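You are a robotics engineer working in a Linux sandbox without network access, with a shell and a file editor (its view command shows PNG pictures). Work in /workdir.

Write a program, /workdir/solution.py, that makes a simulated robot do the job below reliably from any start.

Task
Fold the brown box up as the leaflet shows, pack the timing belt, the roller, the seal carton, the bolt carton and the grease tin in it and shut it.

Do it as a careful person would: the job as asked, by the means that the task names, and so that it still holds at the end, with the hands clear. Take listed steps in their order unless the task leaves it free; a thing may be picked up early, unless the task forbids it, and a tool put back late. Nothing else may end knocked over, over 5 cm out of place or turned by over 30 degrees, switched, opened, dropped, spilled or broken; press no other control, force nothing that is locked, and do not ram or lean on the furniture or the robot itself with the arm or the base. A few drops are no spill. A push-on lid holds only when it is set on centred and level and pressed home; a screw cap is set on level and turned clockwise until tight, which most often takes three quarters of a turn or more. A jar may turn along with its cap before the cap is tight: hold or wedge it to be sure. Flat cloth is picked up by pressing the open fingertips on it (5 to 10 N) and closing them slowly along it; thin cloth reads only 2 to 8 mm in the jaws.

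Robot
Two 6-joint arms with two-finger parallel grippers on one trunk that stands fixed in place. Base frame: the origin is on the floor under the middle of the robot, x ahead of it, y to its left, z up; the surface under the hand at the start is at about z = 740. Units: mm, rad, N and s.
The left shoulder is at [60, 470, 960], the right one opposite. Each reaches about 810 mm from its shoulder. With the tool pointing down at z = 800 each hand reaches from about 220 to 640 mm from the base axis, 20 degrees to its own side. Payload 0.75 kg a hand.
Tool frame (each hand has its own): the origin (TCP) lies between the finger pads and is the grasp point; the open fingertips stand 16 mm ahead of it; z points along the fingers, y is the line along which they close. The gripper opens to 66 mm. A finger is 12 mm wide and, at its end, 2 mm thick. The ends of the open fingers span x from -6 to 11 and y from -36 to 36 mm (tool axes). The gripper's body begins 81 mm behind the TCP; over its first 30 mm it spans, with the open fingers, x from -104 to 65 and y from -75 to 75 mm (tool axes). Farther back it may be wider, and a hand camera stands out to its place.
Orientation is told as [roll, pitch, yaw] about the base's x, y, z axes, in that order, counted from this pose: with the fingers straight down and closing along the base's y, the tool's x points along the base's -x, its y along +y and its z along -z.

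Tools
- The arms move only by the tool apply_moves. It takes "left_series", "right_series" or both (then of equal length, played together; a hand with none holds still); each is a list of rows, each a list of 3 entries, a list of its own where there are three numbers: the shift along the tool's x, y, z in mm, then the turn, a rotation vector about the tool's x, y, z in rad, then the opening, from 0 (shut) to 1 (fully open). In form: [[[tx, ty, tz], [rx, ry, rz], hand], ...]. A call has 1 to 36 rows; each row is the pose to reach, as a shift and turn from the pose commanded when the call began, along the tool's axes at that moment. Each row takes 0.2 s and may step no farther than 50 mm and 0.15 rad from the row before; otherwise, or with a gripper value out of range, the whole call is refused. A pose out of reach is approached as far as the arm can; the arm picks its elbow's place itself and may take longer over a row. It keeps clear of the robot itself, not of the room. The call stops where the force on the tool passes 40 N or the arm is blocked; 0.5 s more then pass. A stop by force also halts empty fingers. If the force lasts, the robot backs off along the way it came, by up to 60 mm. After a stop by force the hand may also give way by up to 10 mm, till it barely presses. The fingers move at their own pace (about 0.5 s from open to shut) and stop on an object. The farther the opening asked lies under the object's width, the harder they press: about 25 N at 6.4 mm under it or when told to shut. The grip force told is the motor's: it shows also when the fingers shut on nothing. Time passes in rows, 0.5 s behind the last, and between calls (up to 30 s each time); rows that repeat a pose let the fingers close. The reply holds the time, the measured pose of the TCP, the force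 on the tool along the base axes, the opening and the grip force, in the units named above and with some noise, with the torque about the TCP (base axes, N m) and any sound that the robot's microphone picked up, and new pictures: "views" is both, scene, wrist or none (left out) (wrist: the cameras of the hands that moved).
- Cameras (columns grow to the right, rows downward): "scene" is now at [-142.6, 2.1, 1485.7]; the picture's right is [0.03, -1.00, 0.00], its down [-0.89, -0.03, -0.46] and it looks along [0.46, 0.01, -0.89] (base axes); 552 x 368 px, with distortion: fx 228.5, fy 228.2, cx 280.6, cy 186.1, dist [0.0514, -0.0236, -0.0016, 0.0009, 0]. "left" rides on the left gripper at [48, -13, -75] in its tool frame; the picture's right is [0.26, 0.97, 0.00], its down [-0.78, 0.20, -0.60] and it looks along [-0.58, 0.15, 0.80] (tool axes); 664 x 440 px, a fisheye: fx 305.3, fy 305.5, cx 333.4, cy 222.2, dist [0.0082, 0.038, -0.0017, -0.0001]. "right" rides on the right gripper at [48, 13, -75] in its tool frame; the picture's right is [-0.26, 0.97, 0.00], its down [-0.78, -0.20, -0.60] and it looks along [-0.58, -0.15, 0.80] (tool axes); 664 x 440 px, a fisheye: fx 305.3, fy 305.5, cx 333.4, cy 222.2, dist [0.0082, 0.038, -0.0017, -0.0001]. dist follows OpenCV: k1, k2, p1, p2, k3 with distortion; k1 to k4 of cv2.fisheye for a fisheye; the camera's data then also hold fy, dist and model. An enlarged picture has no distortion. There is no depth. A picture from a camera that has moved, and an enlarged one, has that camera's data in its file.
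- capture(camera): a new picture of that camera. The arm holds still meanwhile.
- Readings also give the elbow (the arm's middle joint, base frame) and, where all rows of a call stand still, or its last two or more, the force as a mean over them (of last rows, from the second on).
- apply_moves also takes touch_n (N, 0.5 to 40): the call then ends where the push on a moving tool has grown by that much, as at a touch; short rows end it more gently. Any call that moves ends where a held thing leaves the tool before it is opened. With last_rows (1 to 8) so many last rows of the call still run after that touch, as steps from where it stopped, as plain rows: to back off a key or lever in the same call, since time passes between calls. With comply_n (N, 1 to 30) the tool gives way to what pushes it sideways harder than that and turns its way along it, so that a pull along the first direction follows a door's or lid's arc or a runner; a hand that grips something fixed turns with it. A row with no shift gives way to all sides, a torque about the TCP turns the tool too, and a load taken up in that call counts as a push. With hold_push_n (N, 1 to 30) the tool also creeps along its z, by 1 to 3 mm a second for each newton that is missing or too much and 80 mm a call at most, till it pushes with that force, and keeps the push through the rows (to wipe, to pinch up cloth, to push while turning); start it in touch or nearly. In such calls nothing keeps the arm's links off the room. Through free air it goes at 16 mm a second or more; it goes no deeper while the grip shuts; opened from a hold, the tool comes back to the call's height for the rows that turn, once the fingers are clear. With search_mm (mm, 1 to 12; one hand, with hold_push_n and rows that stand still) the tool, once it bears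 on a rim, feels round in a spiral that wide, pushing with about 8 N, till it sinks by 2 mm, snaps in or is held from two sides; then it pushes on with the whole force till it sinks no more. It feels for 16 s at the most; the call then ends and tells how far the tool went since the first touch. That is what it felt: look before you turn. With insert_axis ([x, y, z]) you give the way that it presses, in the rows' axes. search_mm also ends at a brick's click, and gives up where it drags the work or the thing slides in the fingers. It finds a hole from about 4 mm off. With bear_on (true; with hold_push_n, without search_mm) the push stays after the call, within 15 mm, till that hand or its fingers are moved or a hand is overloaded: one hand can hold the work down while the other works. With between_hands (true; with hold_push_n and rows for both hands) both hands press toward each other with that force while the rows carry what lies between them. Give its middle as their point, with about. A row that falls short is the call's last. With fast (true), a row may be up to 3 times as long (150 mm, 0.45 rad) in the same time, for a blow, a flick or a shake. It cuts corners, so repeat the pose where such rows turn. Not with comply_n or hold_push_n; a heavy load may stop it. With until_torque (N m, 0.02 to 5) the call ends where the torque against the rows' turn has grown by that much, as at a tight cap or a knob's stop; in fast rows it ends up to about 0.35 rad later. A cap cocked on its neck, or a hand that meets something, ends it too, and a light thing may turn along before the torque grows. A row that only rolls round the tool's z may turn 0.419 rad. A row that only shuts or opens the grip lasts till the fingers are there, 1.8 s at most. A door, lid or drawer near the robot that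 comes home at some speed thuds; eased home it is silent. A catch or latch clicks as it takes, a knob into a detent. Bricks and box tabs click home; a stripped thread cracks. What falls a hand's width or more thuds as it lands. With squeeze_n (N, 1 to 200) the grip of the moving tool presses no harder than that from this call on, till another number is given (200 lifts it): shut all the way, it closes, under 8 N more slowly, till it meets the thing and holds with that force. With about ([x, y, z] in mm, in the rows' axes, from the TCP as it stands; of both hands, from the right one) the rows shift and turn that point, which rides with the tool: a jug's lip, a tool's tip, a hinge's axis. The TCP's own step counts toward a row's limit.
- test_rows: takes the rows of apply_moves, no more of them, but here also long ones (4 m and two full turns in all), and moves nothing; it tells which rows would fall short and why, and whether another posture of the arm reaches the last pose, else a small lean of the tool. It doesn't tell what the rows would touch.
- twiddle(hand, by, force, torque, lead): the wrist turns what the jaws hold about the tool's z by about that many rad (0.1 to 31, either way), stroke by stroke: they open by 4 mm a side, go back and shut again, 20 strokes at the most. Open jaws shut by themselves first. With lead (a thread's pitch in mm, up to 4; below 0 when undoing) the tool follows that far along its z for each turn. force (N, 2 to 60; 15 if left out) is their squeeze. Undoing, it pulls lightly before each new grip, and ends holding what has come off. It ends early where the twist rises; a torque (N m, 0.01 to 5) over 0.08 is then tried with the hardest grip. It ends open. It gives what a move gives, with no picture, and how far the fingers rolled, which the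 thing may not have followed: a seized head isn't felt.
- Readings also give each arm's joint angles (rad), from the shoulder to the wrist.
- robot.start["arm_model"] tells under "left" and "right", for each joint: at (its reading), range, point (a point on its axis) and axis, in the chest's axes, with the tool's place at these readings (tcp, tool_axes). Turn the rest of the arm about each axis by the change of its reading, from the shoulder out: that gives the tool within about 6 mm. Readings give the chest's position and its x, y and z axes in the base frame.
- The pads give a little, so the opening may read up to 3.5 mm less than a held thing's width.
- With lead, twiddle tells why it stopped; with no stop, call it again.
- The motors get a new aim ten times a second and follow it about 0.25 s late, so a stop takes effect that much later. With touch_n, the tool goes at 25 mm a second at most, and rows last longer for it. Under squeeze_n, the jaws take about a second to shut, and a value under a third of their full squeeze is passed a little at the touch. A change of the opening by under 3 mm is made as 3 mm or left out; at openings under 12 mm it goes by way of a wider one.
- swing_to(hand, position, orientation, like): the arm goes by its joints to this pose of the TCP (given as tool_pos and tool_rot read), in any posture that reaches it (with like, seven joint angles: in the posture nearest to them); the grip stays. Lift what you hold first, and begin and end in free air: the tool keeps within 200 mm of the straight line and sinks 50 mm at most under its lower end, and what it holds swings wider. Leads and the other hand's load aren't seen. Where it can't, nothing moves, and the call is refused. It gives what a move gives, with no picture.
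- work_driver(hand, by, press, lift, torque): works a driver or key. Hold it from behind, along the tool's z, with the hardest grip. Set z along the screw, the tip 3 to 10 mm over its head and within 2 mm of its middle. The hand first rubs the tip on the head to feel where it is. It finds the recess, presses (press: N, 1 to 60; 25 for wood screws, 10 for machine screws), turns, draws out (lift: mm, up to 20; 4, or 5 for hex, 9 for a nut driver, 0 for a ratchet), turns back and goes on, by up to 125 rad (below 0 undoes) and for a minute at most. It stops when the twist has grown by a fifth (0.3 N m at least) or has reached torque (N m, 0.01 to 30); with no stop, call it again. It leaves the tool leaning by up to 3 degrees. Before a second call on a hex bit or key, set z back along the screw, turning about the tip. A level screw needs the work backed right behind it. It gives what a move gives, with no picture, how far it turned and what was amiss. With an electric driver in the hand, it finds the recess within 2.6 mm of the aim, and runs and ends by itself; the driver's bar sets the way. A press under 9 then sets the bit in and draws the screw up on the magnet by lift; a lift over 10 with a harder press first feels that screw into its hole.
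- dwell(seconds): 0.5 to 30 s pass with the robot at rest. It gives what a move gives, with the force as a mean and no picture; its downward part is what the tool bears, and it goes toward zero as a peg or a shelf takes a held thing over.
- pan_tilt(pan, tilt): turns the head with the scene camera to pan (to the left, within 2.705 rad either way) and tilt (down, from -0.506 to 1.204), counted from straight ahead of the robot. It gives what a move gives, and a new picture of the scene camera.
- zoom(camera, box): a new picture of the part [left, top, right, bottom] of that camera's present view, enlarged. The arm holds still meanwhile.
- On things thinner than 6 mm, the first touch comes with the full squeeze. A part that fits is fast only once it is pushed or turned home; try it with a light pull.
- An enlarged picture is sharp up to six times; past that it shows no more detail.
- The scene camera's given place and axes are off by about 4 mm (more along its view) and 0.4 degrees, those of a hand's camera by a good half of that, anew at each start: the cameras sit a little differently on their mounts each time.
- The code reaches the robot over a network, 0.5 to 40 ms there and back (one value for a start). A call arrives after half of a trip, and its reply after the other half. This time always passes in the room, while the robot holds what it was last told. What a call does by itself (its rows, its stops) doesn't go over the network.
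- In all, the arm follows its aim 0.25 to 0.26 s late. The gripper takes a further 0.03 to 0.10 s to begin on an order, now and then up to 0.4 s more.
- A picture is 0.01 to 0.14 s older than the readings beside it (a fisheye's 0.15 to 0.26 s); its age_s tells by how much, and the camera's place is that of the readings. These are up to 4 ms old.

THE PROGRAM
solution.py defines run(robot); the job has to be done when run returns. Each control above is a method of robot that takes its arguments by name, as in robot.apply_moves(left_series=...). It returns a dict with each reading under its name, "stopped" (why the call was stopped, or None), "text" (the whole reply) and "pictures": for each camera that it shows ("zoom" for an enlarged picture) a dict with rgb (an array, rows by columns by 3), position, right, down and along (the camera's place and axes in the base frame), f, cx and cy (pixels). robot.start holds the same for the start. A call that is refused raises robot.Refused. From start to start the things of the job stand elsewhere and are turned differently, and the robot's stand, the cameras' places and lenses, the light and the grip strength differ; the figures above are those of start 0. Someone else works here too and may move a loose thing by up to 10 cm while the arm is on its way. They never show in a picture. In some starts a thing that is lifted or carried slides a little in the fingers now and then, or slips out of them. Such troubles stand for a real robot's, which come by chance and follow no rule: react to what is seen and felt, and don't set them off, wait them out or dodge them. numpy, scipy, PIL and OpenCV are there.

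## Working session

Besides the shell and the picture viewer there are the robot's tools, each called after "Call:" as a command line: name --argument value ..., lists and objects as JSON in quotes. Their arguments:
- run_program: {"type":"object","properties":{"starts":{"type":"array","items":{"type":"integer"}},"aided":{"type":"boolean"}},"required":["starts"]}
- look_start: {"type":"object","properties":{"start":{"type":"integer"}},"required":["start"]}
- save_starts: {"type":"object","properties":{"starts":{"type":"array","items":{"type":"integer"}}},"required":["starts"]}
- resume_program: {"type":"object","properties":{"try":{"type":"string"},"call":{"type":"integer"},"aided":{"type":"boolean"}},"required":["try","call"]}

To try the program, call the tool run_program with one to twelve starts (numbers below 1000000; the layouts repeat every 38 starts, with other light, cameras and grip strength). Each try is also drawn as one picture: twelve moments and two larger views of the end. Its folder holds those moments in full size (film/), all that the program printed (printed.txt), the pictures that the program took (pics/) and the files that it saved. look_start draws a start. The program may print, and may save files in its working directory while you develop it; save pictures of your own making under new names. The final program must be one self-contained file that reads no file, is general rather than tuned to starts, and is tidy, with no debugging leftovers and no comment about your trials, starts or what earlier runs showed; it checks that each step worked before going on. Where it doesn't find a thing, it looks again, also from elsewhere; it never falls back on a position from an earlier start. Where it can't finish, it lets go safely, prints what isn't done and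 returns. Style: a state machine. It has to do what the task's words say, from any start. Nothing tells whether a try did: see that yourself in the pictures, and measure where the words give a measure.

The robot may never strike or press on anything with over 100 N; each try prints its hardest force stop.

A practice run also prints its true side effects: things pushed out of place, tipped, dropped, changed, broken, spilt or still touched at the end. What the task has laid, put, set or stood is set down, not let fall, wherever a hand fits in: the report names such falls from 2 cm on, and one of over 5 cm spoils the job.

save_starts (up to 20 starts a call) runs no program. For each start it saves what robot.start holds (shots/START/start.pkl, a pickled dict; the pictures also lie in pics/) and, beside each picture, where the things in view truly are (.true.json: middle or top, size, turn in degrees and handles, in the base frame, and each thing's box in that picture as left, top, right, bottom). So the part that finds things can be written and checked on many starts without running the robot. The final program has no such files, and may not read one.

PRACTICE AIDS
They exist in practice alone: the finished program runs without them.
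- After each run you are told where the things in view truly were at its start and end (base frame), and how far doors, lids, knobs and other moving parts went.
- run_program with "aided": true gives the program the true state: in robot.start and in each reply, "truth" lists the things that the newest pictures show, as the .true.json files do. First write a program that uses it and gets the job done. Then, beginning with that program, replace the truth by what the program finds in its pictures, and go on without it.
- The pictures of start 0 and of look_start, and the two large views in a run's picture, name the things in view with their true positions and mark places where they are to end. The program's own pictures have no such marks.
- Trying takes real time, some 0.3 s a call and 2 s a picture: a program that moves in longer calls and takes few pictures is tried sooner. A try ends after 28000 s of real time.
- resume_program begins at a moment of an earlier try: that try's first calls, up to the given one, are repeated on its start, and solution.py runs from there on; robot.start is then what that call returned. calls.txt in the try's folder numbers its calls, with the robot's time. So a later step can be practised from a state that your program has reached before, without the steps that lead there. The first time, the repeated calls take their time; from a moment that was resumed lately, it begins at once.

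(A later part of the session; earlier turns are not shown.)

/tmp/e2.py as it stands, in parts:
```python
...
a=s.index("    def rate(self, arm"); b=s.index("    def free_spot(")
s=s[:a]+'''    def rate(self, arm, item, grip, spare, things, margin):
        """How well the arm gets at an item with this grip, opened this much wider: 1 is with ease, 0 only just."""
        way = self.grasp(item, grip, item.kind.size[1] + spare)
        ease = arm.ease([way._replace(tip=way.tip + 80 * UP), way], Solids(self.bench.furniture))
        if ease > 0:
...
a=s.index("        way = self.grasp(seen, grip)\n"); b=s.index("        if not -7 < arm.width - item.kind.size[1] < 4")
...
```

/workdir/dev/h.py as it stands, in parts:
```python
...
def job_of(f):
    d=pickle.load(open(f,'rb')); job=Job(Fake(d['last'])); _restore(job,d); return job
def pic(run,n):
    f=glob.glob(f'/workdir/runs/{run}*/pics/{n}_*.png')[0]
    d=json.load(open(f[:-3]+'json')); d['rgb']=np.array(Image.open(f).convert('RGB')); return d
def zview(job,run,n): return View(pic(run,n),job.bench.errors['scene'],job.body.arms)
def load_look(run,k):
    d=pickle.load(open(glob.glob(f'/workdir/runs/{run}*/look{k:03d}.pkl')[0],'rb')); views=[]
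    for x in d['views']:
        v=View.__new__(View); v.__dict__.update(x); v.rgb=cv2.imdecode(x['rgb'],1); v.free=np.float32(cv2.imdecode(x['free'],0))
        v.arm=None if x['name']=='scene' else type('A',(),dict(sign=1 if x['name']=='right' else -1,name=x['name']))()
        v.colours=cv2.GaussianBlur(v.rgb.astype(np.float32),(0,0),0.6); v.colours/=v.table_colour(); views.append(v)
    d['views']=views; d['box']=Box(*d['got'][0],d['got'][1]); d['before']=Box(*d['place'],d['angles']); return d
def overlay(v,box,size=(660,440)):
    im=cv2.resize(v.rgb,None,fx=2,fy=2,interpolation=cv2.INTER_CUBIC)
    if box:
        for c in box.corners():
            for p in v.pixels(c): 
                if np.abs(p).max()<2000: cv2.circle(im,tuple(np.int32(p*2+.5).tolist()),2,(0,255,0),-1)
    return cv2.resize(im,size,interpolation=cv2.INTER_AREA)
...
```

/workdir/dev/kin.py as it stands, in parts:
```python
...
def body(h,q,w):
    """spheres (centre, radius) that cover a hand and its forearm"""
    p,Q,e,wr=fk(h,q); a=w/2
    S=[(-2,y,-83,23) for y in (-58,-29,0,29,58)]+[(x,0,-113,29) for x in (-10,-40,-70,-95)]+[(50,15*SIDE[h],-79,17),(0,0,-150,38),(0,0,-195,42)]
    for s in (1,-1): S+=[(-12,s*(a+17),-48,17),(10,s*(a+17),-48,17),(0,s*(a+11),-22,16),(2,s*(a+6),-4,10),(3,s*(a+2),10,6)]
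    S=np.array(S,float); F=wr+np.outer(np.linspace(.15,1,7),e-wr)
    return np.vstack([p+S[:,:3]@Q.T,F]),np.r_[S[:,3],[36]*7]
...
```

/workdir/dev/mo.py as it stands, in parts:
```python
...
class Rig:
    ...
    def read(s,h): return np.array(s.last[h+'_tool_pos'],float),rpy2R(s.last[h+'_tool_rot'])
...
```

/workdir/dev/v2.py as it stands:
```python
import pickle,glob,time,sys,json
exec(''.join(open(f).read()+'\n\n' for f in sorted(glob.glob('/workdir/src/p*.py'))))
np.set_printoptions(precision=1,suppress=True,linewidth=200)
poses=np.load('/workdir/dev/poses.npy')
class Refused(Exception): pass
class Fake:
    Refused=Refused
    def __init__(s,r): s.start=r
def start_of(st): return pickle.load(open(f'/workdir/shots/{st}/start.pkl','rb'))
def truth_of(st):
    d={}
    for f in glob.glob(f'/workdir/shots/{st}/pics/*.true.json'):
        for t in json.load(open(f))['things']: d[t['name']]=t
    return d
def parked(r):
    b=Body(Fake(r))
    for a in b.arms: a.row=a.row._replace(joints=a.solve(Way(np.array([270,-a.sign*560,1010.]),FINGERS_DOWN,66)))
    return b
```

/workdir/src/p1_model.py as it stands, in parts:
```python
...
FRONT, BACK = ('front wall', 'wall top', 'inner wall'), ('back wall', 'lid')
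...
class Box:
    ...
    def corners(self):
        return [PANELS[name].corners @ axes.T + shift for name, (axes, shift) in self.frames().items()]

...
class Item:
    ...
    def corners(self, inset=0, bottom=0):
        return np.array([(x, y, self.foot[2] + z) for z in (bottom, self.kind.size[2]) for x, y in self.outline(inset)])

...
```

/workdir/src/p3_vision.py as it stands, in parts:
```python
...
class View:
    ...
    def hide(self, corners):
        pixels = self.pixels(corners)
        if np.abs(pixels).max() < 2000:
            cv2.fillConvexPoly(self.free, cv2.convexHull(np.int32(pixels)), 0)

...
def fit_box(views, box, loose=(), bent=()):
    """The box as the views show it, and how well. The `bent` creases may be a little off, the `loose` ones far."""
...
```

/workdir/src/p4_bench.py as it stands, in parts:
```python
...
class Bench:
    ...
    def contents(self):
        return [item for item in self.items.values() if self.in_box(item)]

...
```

```bash
cd /workdir; cat > /tmp/t.py <<'EOF'
exec(open('/workdir/dev/h.py').read())
d=load_look('121_start25',83)
job=job_of(sorted(glob.glob('/workdir/runs/121_start25/st_*.pkl'), key=lambda f: float(f.split('st_')[1].split('_')[0]))[-2])
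job.body.last=job.body.last
v=zview(job,'121_start25',967); v.rgb=pic('121_start25',967)['rgb']
for it in job.bench.contents(): v.hide(it.corners(-3))
ims=[]
for views in ([v],d['views']):
  for loose in (BACK,(*BACK,'flap')):
    b,q=fit_box(views,d['before'],loose,d['bent']); print(round(q,2),[(round(b.angles[n]),d['true'][1][n]) for n in (*BACK,'flap','far wing')], b.place-d['got'][0])
    ims.append(overlay(views[0],b))
Image.fromarray(np.vstack([np.hstack(ims[:2]),np.hstack(ims[2:])])).save('/tmp/a.png')
EOF
python3 /tmp/t.py; sed -n '/^class Patch/,/^def item_patch/p' src/p3_vision.py
```

```text
0.93 [(45, 52.8), (22, 20.7), (90, 57.5), (88, 77.5)] [-0.  -0.4  0. ]
0.93 [(45, 52.8), (22, 20.7), (92, 57.5), (88, 77.5)] [-0.  -0.4  0. ]
0.75 [(45, 52.8), (22, 20.7), (90, 57.5), (88, 77.5)] [ 0.5 -0.2  0. ]
0.75 [(45, 52.8), (22, 20.7), (92, 57.5), (88, 77.5)] [ 0.5 -0.2  0. ]
class Patch:
    """A piece of the table as one view shows it: +1 where a colour is, -1 where it is not, 0 where hidden."""

    def __init__(self, view, low, high, step, test):
        self.view, self.step, self.ground = view, step, grid(low, high, step)
        colours, free = view.sample(view.pixels(self.ground))
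        tint = tints(colours)
        self.marked = test(*tint)
        self.known = free & view.shows(self.ground) & (self.marked | (tint[0] > 0.4))
        self.marked &= self.known
        self.votes = self.vote()

    def vote(self):
        return cv2.GaussianBlur(np.float32(2 * self.marked - 1) * self.known, (0, 0), 1.2) * self.step ** 2

    def cover(self, bodies):
        cover = np.zeros(self.known.shape, np.uint8)
        for corners in bodies:
            cells = (self.view.flatten(corners) - self.ground[0, 0, :2])[:, ::-1] / self.step
            cv2.fillConvexPoly(cover, cv2.convexHull(np.int32(cells * 16)), 1, shift=4)
        return cover

    def score(self, bodies):
        return self.votes[self.cover(bodies) > 0].sum()

    def agreement(self, bodies):
        """The share of the bodies' outline and of the colour near it that is common to both, and the share in view."""
        cover = self.cover(bodies)
        near = cv2.dilate(cover, np.ones((1 + 2 * round(12 / self.step),) * 2, np.uint8)) > 0
        seen = (cover > 0) & self.known
        return (seen & self.marked).sum() / max(1, (seen | near & self.marked).sum()), seen.sum() / max(1, cover.sum())

    def blobs(self, smallest):
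        """Masks of the coloured regions of at least this area, with their print and holes filled."""
        closed = cv2.morphologyEx(np.uint8(self.marked), cv2.MORPH_CLOSE, np.ones((1 + 2 * round(3 / self.step),) * 2))
        for contour in cv2.findContours(closed, cv2.RETR_EXTERNAL, cv2.CHAIN_APPROX_SIMPLE)[0]:
            if cv2.contourArea(cv2.convexHull(contour)) * self.step ** 2 > smallest:
                yield cv2.fillConvexPoly(np.zeros_like(closed), cv2.convexHull(contour), 1) > 0


def box_patch(view, box, margin, step):
    shadows = view.flatten(np.vstack(box.corners()))
    return Patch(view, np.maximum(shadows.min(0) - margin, (150, -700)), np.minimum(shadows.max(0) + margin, 900),
                 step, is_card)


def search_box(view, box):
    """The place where the box, bent as it is, best fits the card in a wide view."""
    patch, best = box_patch(view, box, 320, 4), []
    for turn in np.radians(np.arange(-48, 49, 4)):
        turned = box.changed((0, 0, turn - box.place[2]))
        cover = patch.cover(turned.corners())
        shape = 1.5 * np.float32(cover) - 0.5 * cv2.dilate(cover, np.ones((9, 9)))
        anchor = np.int32((box.place[:2] - patch.ground[0, 0, :2]) / 4)
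        scores = cv2.filter2D(patch.votes, -1, shape, anchor=tuple(anchor[::-1].tolist()), borderType=cv2.BORDER_CONSTANT)
        cell = np.unravel_index(scores.argmax(), scores.shape)
        best.append((scores.max(), turned.changed(np.r_[(cell - anchor) * 4, 0])))
    return max(best, key=lambda entry: entry[0])[1]


def fit_box(views, box, loose=(), bent=()):
    """The box as the views show it, and how well. The `bent` creases may be a little off, the `loose` ones far."""
    patches, expected = [box_patch(view, box, 70, 2) for view in views], box.angles

    def score(trial):
        corners = trial.corners()
        return (sum(patch.score(corners) for patch in patches)
                - 0.05 * sum((trial.angles[name] - expected[name]) ** 2 for name in loose))

    for chain, steps in (FRONT, (10, 18, 15)), (BACK, (10, 10)):
        if set(chain) <= set(loose):
            shapes = product(*(range(0, 91, step) for step in steps))
            box = max((box.changed(angles=zip(chain, shape)) for shape in shapes), key=score)
    for _ in range(2):
        for name in loose:
            angles = np.arange(-48 if 'ear' in name else 0, 113, 4)
            box = max((box.changed(angles={name: angle}) for angle in angles), key=score)
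        box = box.changed(climb(lambda by: score(box.changed(by)), ZERO, (4, 4, 0.02)))
    names = [name for name in PANELS if name in loose or name in bent]
    spread = np.r_[5, 5, 0.02, [8 if name in loose else 1.5 for name in names]]

    def varied(x):
        return box.changed(x[:3], {name: box.angles[name] + by for name, by in zip(names, x[3:])})

    change = np.zeros(len(spread))
    for reach in (8, 5, 3):
        edges = [view.edges(varied(change), reach) for view in views]
        change = estimate(lambda x: misfit(varied(x), views, edges), spread, reach / 4, change)
    box = varied(change)
    return box, patches[0].agreement(box.corners())[0]


def fit_cameras(views, box):
    """The errors of all cameras and joints that make these views of the flat blank agree, and the blank's place."""
    hand = [3] * 3 + [0.004] * 3 + [0.01, 0.01, 0.01, 0.03, 0.03, 0.1]
    spread = np.r_[15, 15, 0.02, [4] * 3, [0.007] * 3, hand, hand]

    def apply(x):
        errors = {'scene': x[3:9], 'left': x[9:21], 'right': x[21:]}
        for view in views:
            view.correct(errors[view.name])
        return box.changed(x[:3]), errors

    change = np.zeros(len(spread))
    for reach in (40, 28, 18, 11, 7, 4, 3):
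        edges = [view.edges(apply(change)[0], reach if view.arm else min(reach, 8)) for view in views]
        change = estimate(lambda x: misfit(apply(x)[0], views, edges), spread, reach / 3, change)
    box, errors = apply(change)
    for name in errors:
        good = sum((abs(misfit(box, [view], [e])) < 1.5).sum() for view, e in zip(views, edges) if view.name == name)
        if good < (100 if name == 'scene' else 400):
            raise Trouble(f'the {name} camera\'s pictures of the blank do not fit together')
    return box, errors


def item_patch(view, low, high, step, mark):
```

View /tmp/a.png

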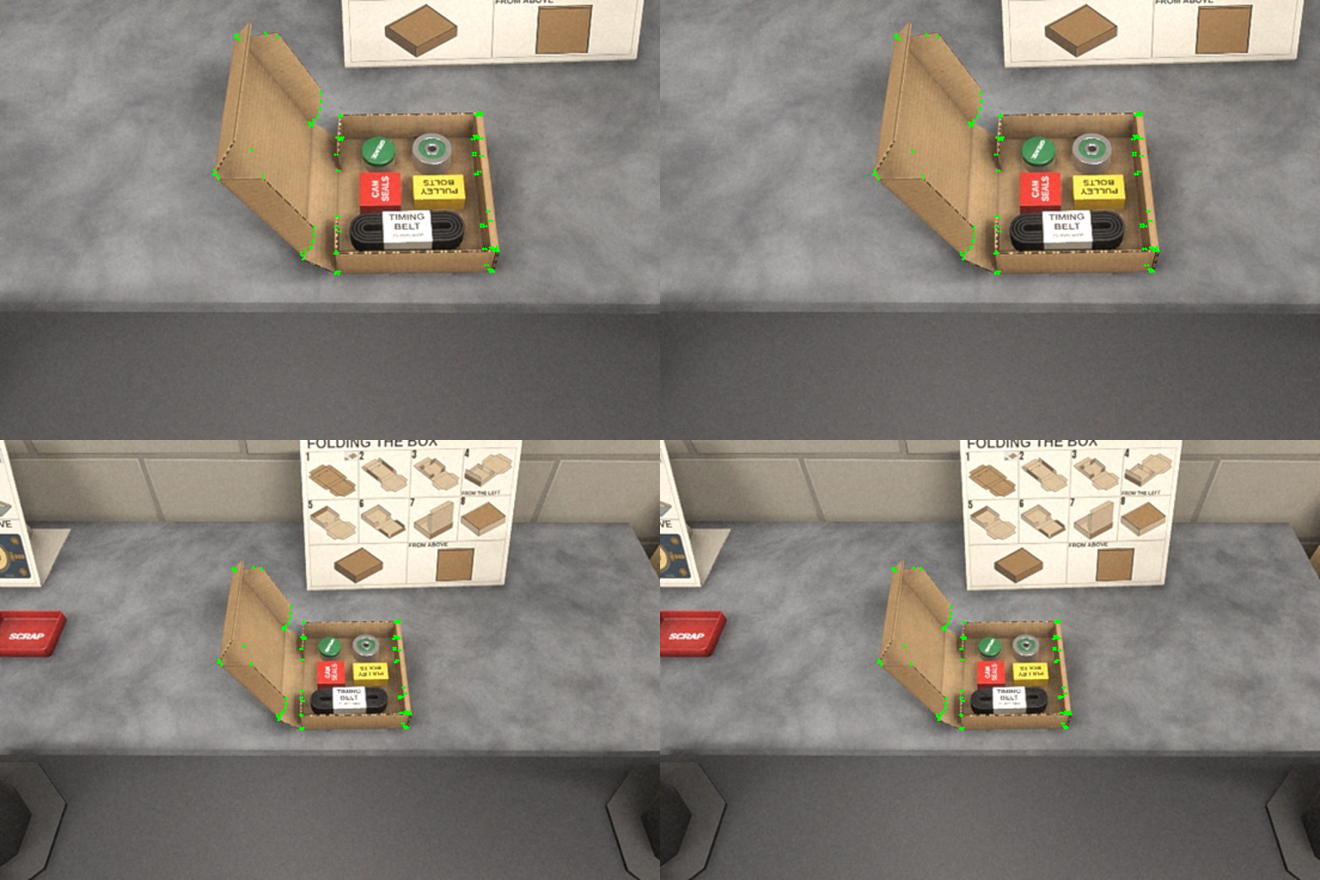

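```bash
cd /workdir && wc -l src/*.py && cat src/p4_bench.py
```

```text
   283 src/p1_model.py
   305 src/p2_arms.py
   362 src/p3_vision.py
   136 src/p4_bench.py
   662 src/p5_skills.py
   288 src/p6_job.py
  2036 total
# ------------------------------------------------------------------------------------------- the bench

WORK_LOW, WORK_HIGH = np.array([215, -640]), np.array([840, 640])
TABLE_TOP = block((0, -1500, 600), (1500, 1500, TABLE))


class Bench:
    """What is known about the table and the things on it, and the ways of looking at them."""

    def __init__(self, body):
        self.body = body
        self.errors = {'scene': np.zeros(6), 'left': np.zeros(12), 'right': np.zeros(12)}
        self.overview = self.box = self.leaflet = self.floor_plan = None
        self.furniture = [*OWN_BODY, block((520, -1500, 600), (1500, 1500, 1100))]
        self.items, self.bent, self.doubted, self.agreement = {}, set(), ZERO, 0

    def solids(self, box=False):
        """The furniture and the items, and on request the table and the box."""
        solids = self.furniture + [item.solid() for item in self.items.values()]
        return Solids(solids + ([TABLE_TOP, *self.box.solids()] if box else []))

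    # ---- pictures

    def zoom(self, points):
        """An enlarged view of these points from the head."""
        pixels, size = self.overview.pixels(np.array(points, float)), self.overview.free.shape[::-1]
        frame = np.r_[np.maximum(pixels.min(0) - 4, 0), np.minimum(pixels.max(0) + 4, size)]
        picture = self.body.robot.zoom(camera='scene', box=frame.astype(int).tolist())['pictures']['zoom']
        return View(picture, self.errors['scene'], self.body.arms)

    def zoom_table(self, low, high):
        return self.zoom(list(product((low[0], high[0]), (low[1], high[1]), (TABLE, TABLE + 30))))

    def zoom_box(self):
        corners = np.vstack(self.box.corners())
        return self.zoom([*corners, *(self.box.at(x, y, 0) for x in (-200, 200) for y in (-260, 430))])

    def wrist(self, arm):
        arm.wait(0.4, views='wrist')
        return View(self.body.last['pictures'][arm.name], self.errors[arm.name], self.body.arms, arm)

    # ---- the room

    def survey(self):
        """Find the leaflet, the blank, the items and the free parts of the table."""
        picture = self.body.robot.pan_tilt(pan=0.0, tilt=0.95)['pictures']['scene']
        self.overview = View(picture, self.errors['scene'], self.body.arms)
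        view = self.zoom_table((180, -450), (760, 450))
        self.box, agreement = fit_box([view], search_box(view, Box(400, -80, 0)))
        if agreement < 0.9:
            raise Trouble('the blank is not in view')
        self.leaflet = find_leaflet(view)
        self.find_items()
        self.map_table()

    def map_table(self):
        plan = Patch(self.overview, (200, -800), (900, 800), 4, is_table)
        things = plan.cover(self.box.corners() + [item.corners() for item in self.items.values()])
        plan.marked |= cv2.dilate(things, np.ones((7, 7))) > 0
        self.floor_plan, (foot, middle) = plan, self.leaflet
        x, y = plan.ground[:, 0, 0], plan.ground[0, :, 1]
        bare = plan.marked[(x > max(foot - 330, 280)) & (x < foot + 120)].mean(0)
        right = y[(y < -400) & (bare < 0.5)].max(initial=-800)
        left = y[(y > middle + 350) & (bare < 0.85)].min(initial=800)
        self.furniture = [
            *OWN_BODY,
            block((0, -215, 0), (60, 215, 310), pitch(np.radians(26)), np.array([foot, middle, TABLE])),
            block((foot + 40, middle - 215, TABLE), (foot + 300, middle + 215, TABLE + 80)),
            block((foot + 260, -1500, 0), (1500, 1500, 2000)),
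            block((0, -1500, 0), (1500, min(right - 90, -620), 970)),
            block((250, left, 0), (1500, 1500, TABLE + 35)),
            block((foot - 120, left + 100, 0), (1500, 1500, TABLE + 320))]

    def spot(self, view, names=KINDS, low=WORK_LOW, high=WORK_HIGH):
        """Note the items that a view shows; returns their names."""
        sheet = np.r_[self.leaflet, TABLE] + [(x, y, z) for x, z in ((0, 0), (135, 280)) for y in (-205, 205)]
        found = {name: find_item(view, name, low, high, sheet) for name in names}
        for name, item in found.items():
            if item:
                self.items[name] = item
                item.foot += self.in_box(item) * CARD * (view.place - item.foot) / (view.place[2] - TABLE)
        return [name for name in found if found[name]]

    def find_items(self, names=KINDS):
        """Look over the table from the head, part by part, until these items are found; returns the missing ones."""
        missing = list(names)
        parts = [(WORK_LOW, (WORK_HIGH[0], -150)), ((WORK_LOW[0], 100), WORK_HIGH), ((200, -300), (700, 300))]
        if len(missing) == 1 and missing[0] in self.items:
            foot = self.items[missing[0]].foot[:2]
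            parts.insert(0, (foot - 150, foot + 150))
        for low, high in parts:
            if missing:
                found = self.spot(self.zoom_table(low, high), missing)
                missing = [name for name in missing if name not in found]
        return missing

    def wall_gap(self, item):
        """How far an item keeps from the walls, inside the box."""
        flat = self.box.local(item.corners())[:, :2]
        return min((flat - (-100, -83.5)).min(), ((100, 90) - flat).min())

    def in_box(self, item):
        return self.wall_gap(item) > -6

    def contents(self):
        return [item for item in self.items.values() if self.in_box(item)]

    # ---- the box

    def look(self, *loose, arm=None):
        """Measure the box's place and creases from the head, and from a hand too if one is given."""
        views = [self.zoom_box()] + ([self.wrist(arm)] if arm else [])
        for view, item in product(views, self.contents()):
            view.hide(item.corners(-3))
        box, agreement = fit_box(views, self.box, loose, self.bent)
        if agreement < 0.9:
            views[0] = self.zoom_table((180, -500), (760, 500))
            box, agreement = max((box, agreement), fit_box(views, search_box(views[0], self.box), loose, self.bent),
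                                 fit_box(views, self.box, {*loose, *self.bent}), key=lambda fit: fit[1])
        if agreement < 0.8:
            raise Trouble('the box does not look as expected')
        self.move_box(box)
        self.agreement = agreement
        self.bent.update(loose)
        return views[0]

    def move_box(self, box):
        """Note where the box is now; what lies in it goes along."""
        for item in self.contents():
            item.foot, item.turn = box.at(*self.box.local(item.foot)), item.turn + box.place[2] - self.box.place[2]
        self.box = box

    def expect(self, **angles):
        self.box = self.box.changed(angles={name.replace('_', ' '): angle for name, angle in angles.items()})
```

```bash
cd /workdir && cat src/p6_job.py
```

```text
# ------------------------------------------------------------------------------------------- the job

LOCKED = (*FRONT, 'far side', 'near side', 'far front ear', 'near front ear')
TRIES = 7


class Job(Folding, Carrying):
    """The state machine. A state that works leads to the next; one that fails leads by 'recover' back to itself."""

    def __init__(self, robot):
        body = Body(robot)
        super().__init__(body, Bench(body))
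        self.states = {
            'survey the table': self.survey,
            'calibrate the arms': self.calibrate,
            **{f'raise the {end} side': partial(self.side, end) for end in ('far', 'near')},
            **{f'fold the {end} {row} ear in': partial(self.ear, end, row)
               for end in ('near', 'far') for row in ('back', 'front')},
            'bend the inner wall': self.inner_wall,
            'lock the front wall': self.front,
            **{f'raise the {end} wing': partial(self.wing, end) for end in ('far', 'near')},
            'raise the flap': self.flap,
            'slide the box between the hands': partial(self.bring, (367, -15, 0), (350, -35, -0.07), (384, 5, 0.07)),
            **{f'pack the {name}': partial(self.pack, name) for name in KINDS},
            'raise the lid': self.raise_lid,
            'shut the box': self.shut,
        }
        self.todo, self.failures = list(self.states), Counter()

    def run(self):
        state = self.todo[0]
        while state != 'end':
            state = self.recover() if state == 'recover' else self.attempt(state)
        print('Not done: ' + ', '.join(self.todo) + '.' if self.todo else 'The box is folded, packed and shut.')

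    def attempt(self, state):
        try:
            self.states[state]()
        except (Trouble, self.body.robot.Refused) as trouble:
            print(f'Failed to {state}: {trouble}.')
            self.failures[state] += 1
            return 'recover'
        self.todo.remove(state)
        return self.todo[0] if self.todo else 'end'

    def recover(self):
        """Take the hands out of the work; then try again, or give up."""
        for _ in range(3):
            try:
                for arm in sorted(self.body.arms, key=lambda arm: -arm.tip()[2]):
                    if arm.tip()[2] < TABLE + 240:
                        self.withdraw(arm)
                self.park()
                break
            except (Trouble, self.body.robot.Refused) as trouble:
                print(f'Failed to clear the hands: {trouble}.')
        return self.todo[0] if self.failures[self.todo[0]] < TRIES else 'end'

    # ---- getting ready

    def survey(self):
        self.park()
        self.bench.survey()

    def calibrate(self):
        """Photograph the flat blank from many poses of each hand; this tells the joints' and cameras' errors."""
        bench, random = self.bench, np.random.default_rng(sum(self.failures.values()))
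        views = [bench.look()]
        for arm, span in (self.right, (-170, 30)), (self.left, (30, 280)):
            ways, solids = [], bench.solids(box=True)
            for x, y, z, turn, way_of_lean, lean in random.uniform((-130, span[0], 60, -50, -25, 0),
                                                                   (110, span[1], 150, 140, 115, 40), (300, 6)):
                axes = tool_axes(np.r_[heading(90 + arm.sign * turn), 0], -lean * np.r_[heading(arm.sign * way_of_lean), 0])
                way = Way(bench.box.at(x, y, z), axes, OPEN)
                if len(ways) < 10 and arm.ease([way], solids, room=40) > 0.8:
                    ways.append(way)
            for way in sorted(ways, key=lambda way: arm.solve(way)[5]):
                arm.travel(way, solids, margin=25)
                views.append(bench.wrist(arm))
            self.park(arm)
        before = bench.box
        bench.look()
        if np.linalg.norm(bench.box.origin - before.origin) > 3:
            raise Trouble('the blank has been moved')
        bench.box, bench.errors = fit_cameras(views, bench.box)
        for arm in self.body.arms:
            arm.set_offsets(bench.errors[arm.name][6:])
        bench.survey()
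        for name in KINDS.keys() - bench.items.keys():
            self.locate(name)

    def bring(self, goal, low, high, areas=()):
        """Drag the box to `goal` unless it stands between `low` and `high`; clear its way and these areas of items."""
        bench = self.bench
        for _ in range(12):
            self.park()
            bench.spot(bench.look())
            place = bench.box.place
            there = np.all((place >= low) & (place <= high))
            boxes = [bench.box.changed(share * (goal - place) * (not there)) for share in np.linspace(0.2, 1, 5)]
            in_way = [item for item in bench.items.values() if intrudes(item, boxes[-1], areas)
                      or not there and any(intrudes(item, box, BLANK) for box in boxes)]
            if in_way:
                self.put_aside(self.locate(in_way[0].name), boxes)
            elif there:
                return
            else:
                self.drag(boxes[-1])
        raise Trouble('the box does not come to its place')

    def prepare(self, near=0, far=142, turn=0, farthest=406):
        """Make room for folding work that reaches this far from the box's middle toward and away from the robot."""
        low, high = max(PLATFORM_EDGE + near, 345), min(self.bench.leaflet[0] - far, farthest)
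        low = min(low, high - 8)
        spare = min(7, (high - low) / 2)
        self.bring((np.clip(402, low + spare, high - spare), -60, turn), (low, -68, turn - 0.04), (high, -52, turn + 0.04),
                   ELBOW_ROOM)

    def release(self, holder):
        self.park(holder.other)
        self.lift_off(holder)

    # ---- folding

    @staticmethod
    def side_flap(end):
        return Flap(f'{end} side', np.array([SIDES[end] * HALF_X, -50, 0]), -SIDES[end] * EX, WALL, -10 * EY, 0.35, 12, 154)

    def side(self, end):
        if end == 'far':
            self.prepare(far=163, farthest=392)
        elif self.bench.leaflet[0] > 548:
            self.prepare(near=211)
        else:
            self.prepare(near=207, far=128, turn=0.09)
        self.hold(self.left, (-28 if end == 'far' else 0, 55), EX, 40, OPEN, 26)
        self.raise_flap(self.right, self.side_flap(end), 84, -80, (f'{end} front ear', f'{end} back ear'))
        self.release(self.left)

    def ear(self, end, row):
        name, arm, y = f'{end} {row} ear', *((self.right, -1) if row == 'front' else (self.left, 1))
        self.prepare(**{end: 158 if end == 'far' else 193})
        if row == 'front':
            self.hold(self.left, (0, 42), EX, 40, 52, 26)
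        else:
            self.hold(self.right, (0, -20), -EX, -25, 30, 26)
        for top in (146, 149, 152, None):
            angle = self.peer(arm, 115 * y, name)[name]
            if angle > 72:
                return self.release(arm.other)
            if top:
                self.bench.expect(**{name: self.turn_ear(arm, SIDES[end], y, angle, top + 3 * y)})
        raise Trouble(f'the {name} does not stay in')

    def inner_wall(self):
        self.prepare()
        flap = Flap('inner wall', np.array([-15, -143, 0]), EY, 49.3, ZERO, 0, 0, 0)
        for vigour in (5, 5, 7, 9, 9):
            angles = self.peer(self.right, -160, 'wall top')
            bend = angles['wall top'] + angles['inner wall']
            if bend > 12:
                return
            bend = self.pinch(self.right, flap, bend * (bend > 4), vigour, inset=9, farthest=40)
            self.bench.expect(wall_top=bend / 2, inner_wall=0)
        raise Trouble('the inner wall does not stay up')

    def front_stands(self):
        angles = self.peer(self.right, -120, *FRONT, height=110)
        stands = angles['front wall'] > 80 and sum(map(angles.get, FRONT)) > 200
        if stands:
            self.bench.expect(**dict.fromkeys(LOCKED, 90))
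        return stands

    def front(self):
        bench, right, x = self.bench, self.right, 45
        self.park()
        bench.look(*FRONT)
        self.prepare(far=170)
        self.hold(self.left, (0, 45), EX, 40, 8, 26)
        if self.front_stands():
            self.approach(right, Way(bench.box.at(x, -80, 22), bench.box.tool(EY), 40))
        else:
            for end in SIDES:
                angle = self.peer(right, -80, f'{end} side')[f'{end} side']
                if angle < 88:
                    self.sweep(right, self.side_flap(end), angle, 96)
            angles = self.peer(right, -150, *FRONT, height=110)
            self.body.clicks = 0
            (self.shove_front if sum(map(angles.get, FRONT)) > 130 else self.roll_front)(right, x)
            bench.expect(**dict.fromkeys(LOCKED, 90))
        self.lock_front(right, x, self.left)
        self.park(self.left)
        if not (self.front_stands() and self.body.clicks):
            raise Trouble('the tabs did not click into their slots')
        bench.bent -= set(LOCKED)

    def wing(self, end):
        self.prepare(*((0, 150) if end == 'far' else (208, 115)))
        self.hold(self.right, (-45 if end == 'far' else 0, 164), EX, -36, 20, 24)
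        lean = EY * (4 if end == 'far' else 10)
        flap = Flap(f'{end} wing', np.array([SIDES[end] * WING_X, 272, 0]), -SIDES[end] * EX, 40, lean, 0.28, 10, 158)
        self.raise_flap(self.left, flap, 88, 290)
        self.release(self.right)

    def flap(self):
        """The flap is bent only part of the way: its spring against the front wall is what keeps the lid shut."""
        self.prepare(far=115)
        self.hold(self.right, (-35, 164), EX, -36, 20, 24)
        self.raise_flap(self.left, Flap('flap', np.array([0, 312.7, 0]), -EY, FLAP, ZERO, 0.3, 10, 96), 46, 320)
        self.release(self.right)

    # ---- packing and shutting

    def pack(self, name):
        bench = self.bench
        for attempt in range(6):
            self.park()
            bench.look()
            item = self.locate(name)
            goal = self.slot(item)
            if bench.in_box(item) and np.linalg.norm(item.foot[:2] - goal.foot[:2]) < 9 and bench.wall_gap(item) > 5:
                return
            rating, *how = self.plan(item, self.either_way(goal))
            if bench.in_box(item) and (rating < 0.1 or attempt > 3):
                return
            if rating > 0.1:
                self.carry(item, *how)
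            else:
                self.put_aside(item, [self.bench.box])
        raise Trouble(f'the {name} does not get into the box')

    def opening(self):
        """Measure how far the lid has come round, from 0 (flat on the table) to 180 degrees (shut)."""
        self.bench.look(*BACK)
        return sum(map(self.bench.box.angles.get, BACK))

    def spread_walls(self):
        """Set both side walls upright; the right hand ends holding the near one."""
        self.steady(self.right, 1)
        self.withdraw(self.right)
        self.bench.look()
        self.steady(self.right, -1)

    def raise_lid(self):
        self.park()
        self.opening()
        self.spread_walls()
        for _ in range(3):
            if self.opening() > 12:
                break
            self.peer(self.left, 115)
            for side in SIDES.values():
                self.turn_ear(self.left, side, 1, 72, 104)
            self.peer(self.left, 280, 'near wing')
            self.lift_lid(self.left)
            self.bench.expect(back_wall=12, lid=12)
            self.park(self.left)
        else:
            raise Trouble('the lid does not stay up')
        self.swing_lid(self.left, LID_UP)
        self.withdraw(self.right)
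        self.left.move(self.peg(70, 8, 140, 48), self.peg(40, 0, 150, 48), self.peg(28, 0, 190, 48), step=15)
        self.bench.expect(back_wall=48, lid=6)
        self.park()
        self.opening()
        if self.bench.box.angles['back wall'] < 20:
            raise Trouble('the back wall did not come up')

    def shut(self):
        bench = self.bench
        self.park()
        self.opening()
        if self.failures['shut the box'] and bench.box.angles['lid'] < 40:
            self.spread_walls()
            self.withdraw(self.right)
            self.park()
        self.swing_lid(self.left, LID_OVER)
        bench.look('lid')
        self.tuck_flap(self.right, self.left)
        self.park()
        self.right.wait(5)
        bench.look('lid', 'flap')
        if bench.agreement < 0.93 or sum(map(bench.box.angles.get, BACK)) < 175 or bench.box.angles['flap'] < 42:
            raise Trouble('the lid does not stay shut')


def run(robot):
    Job(robot).run()
```

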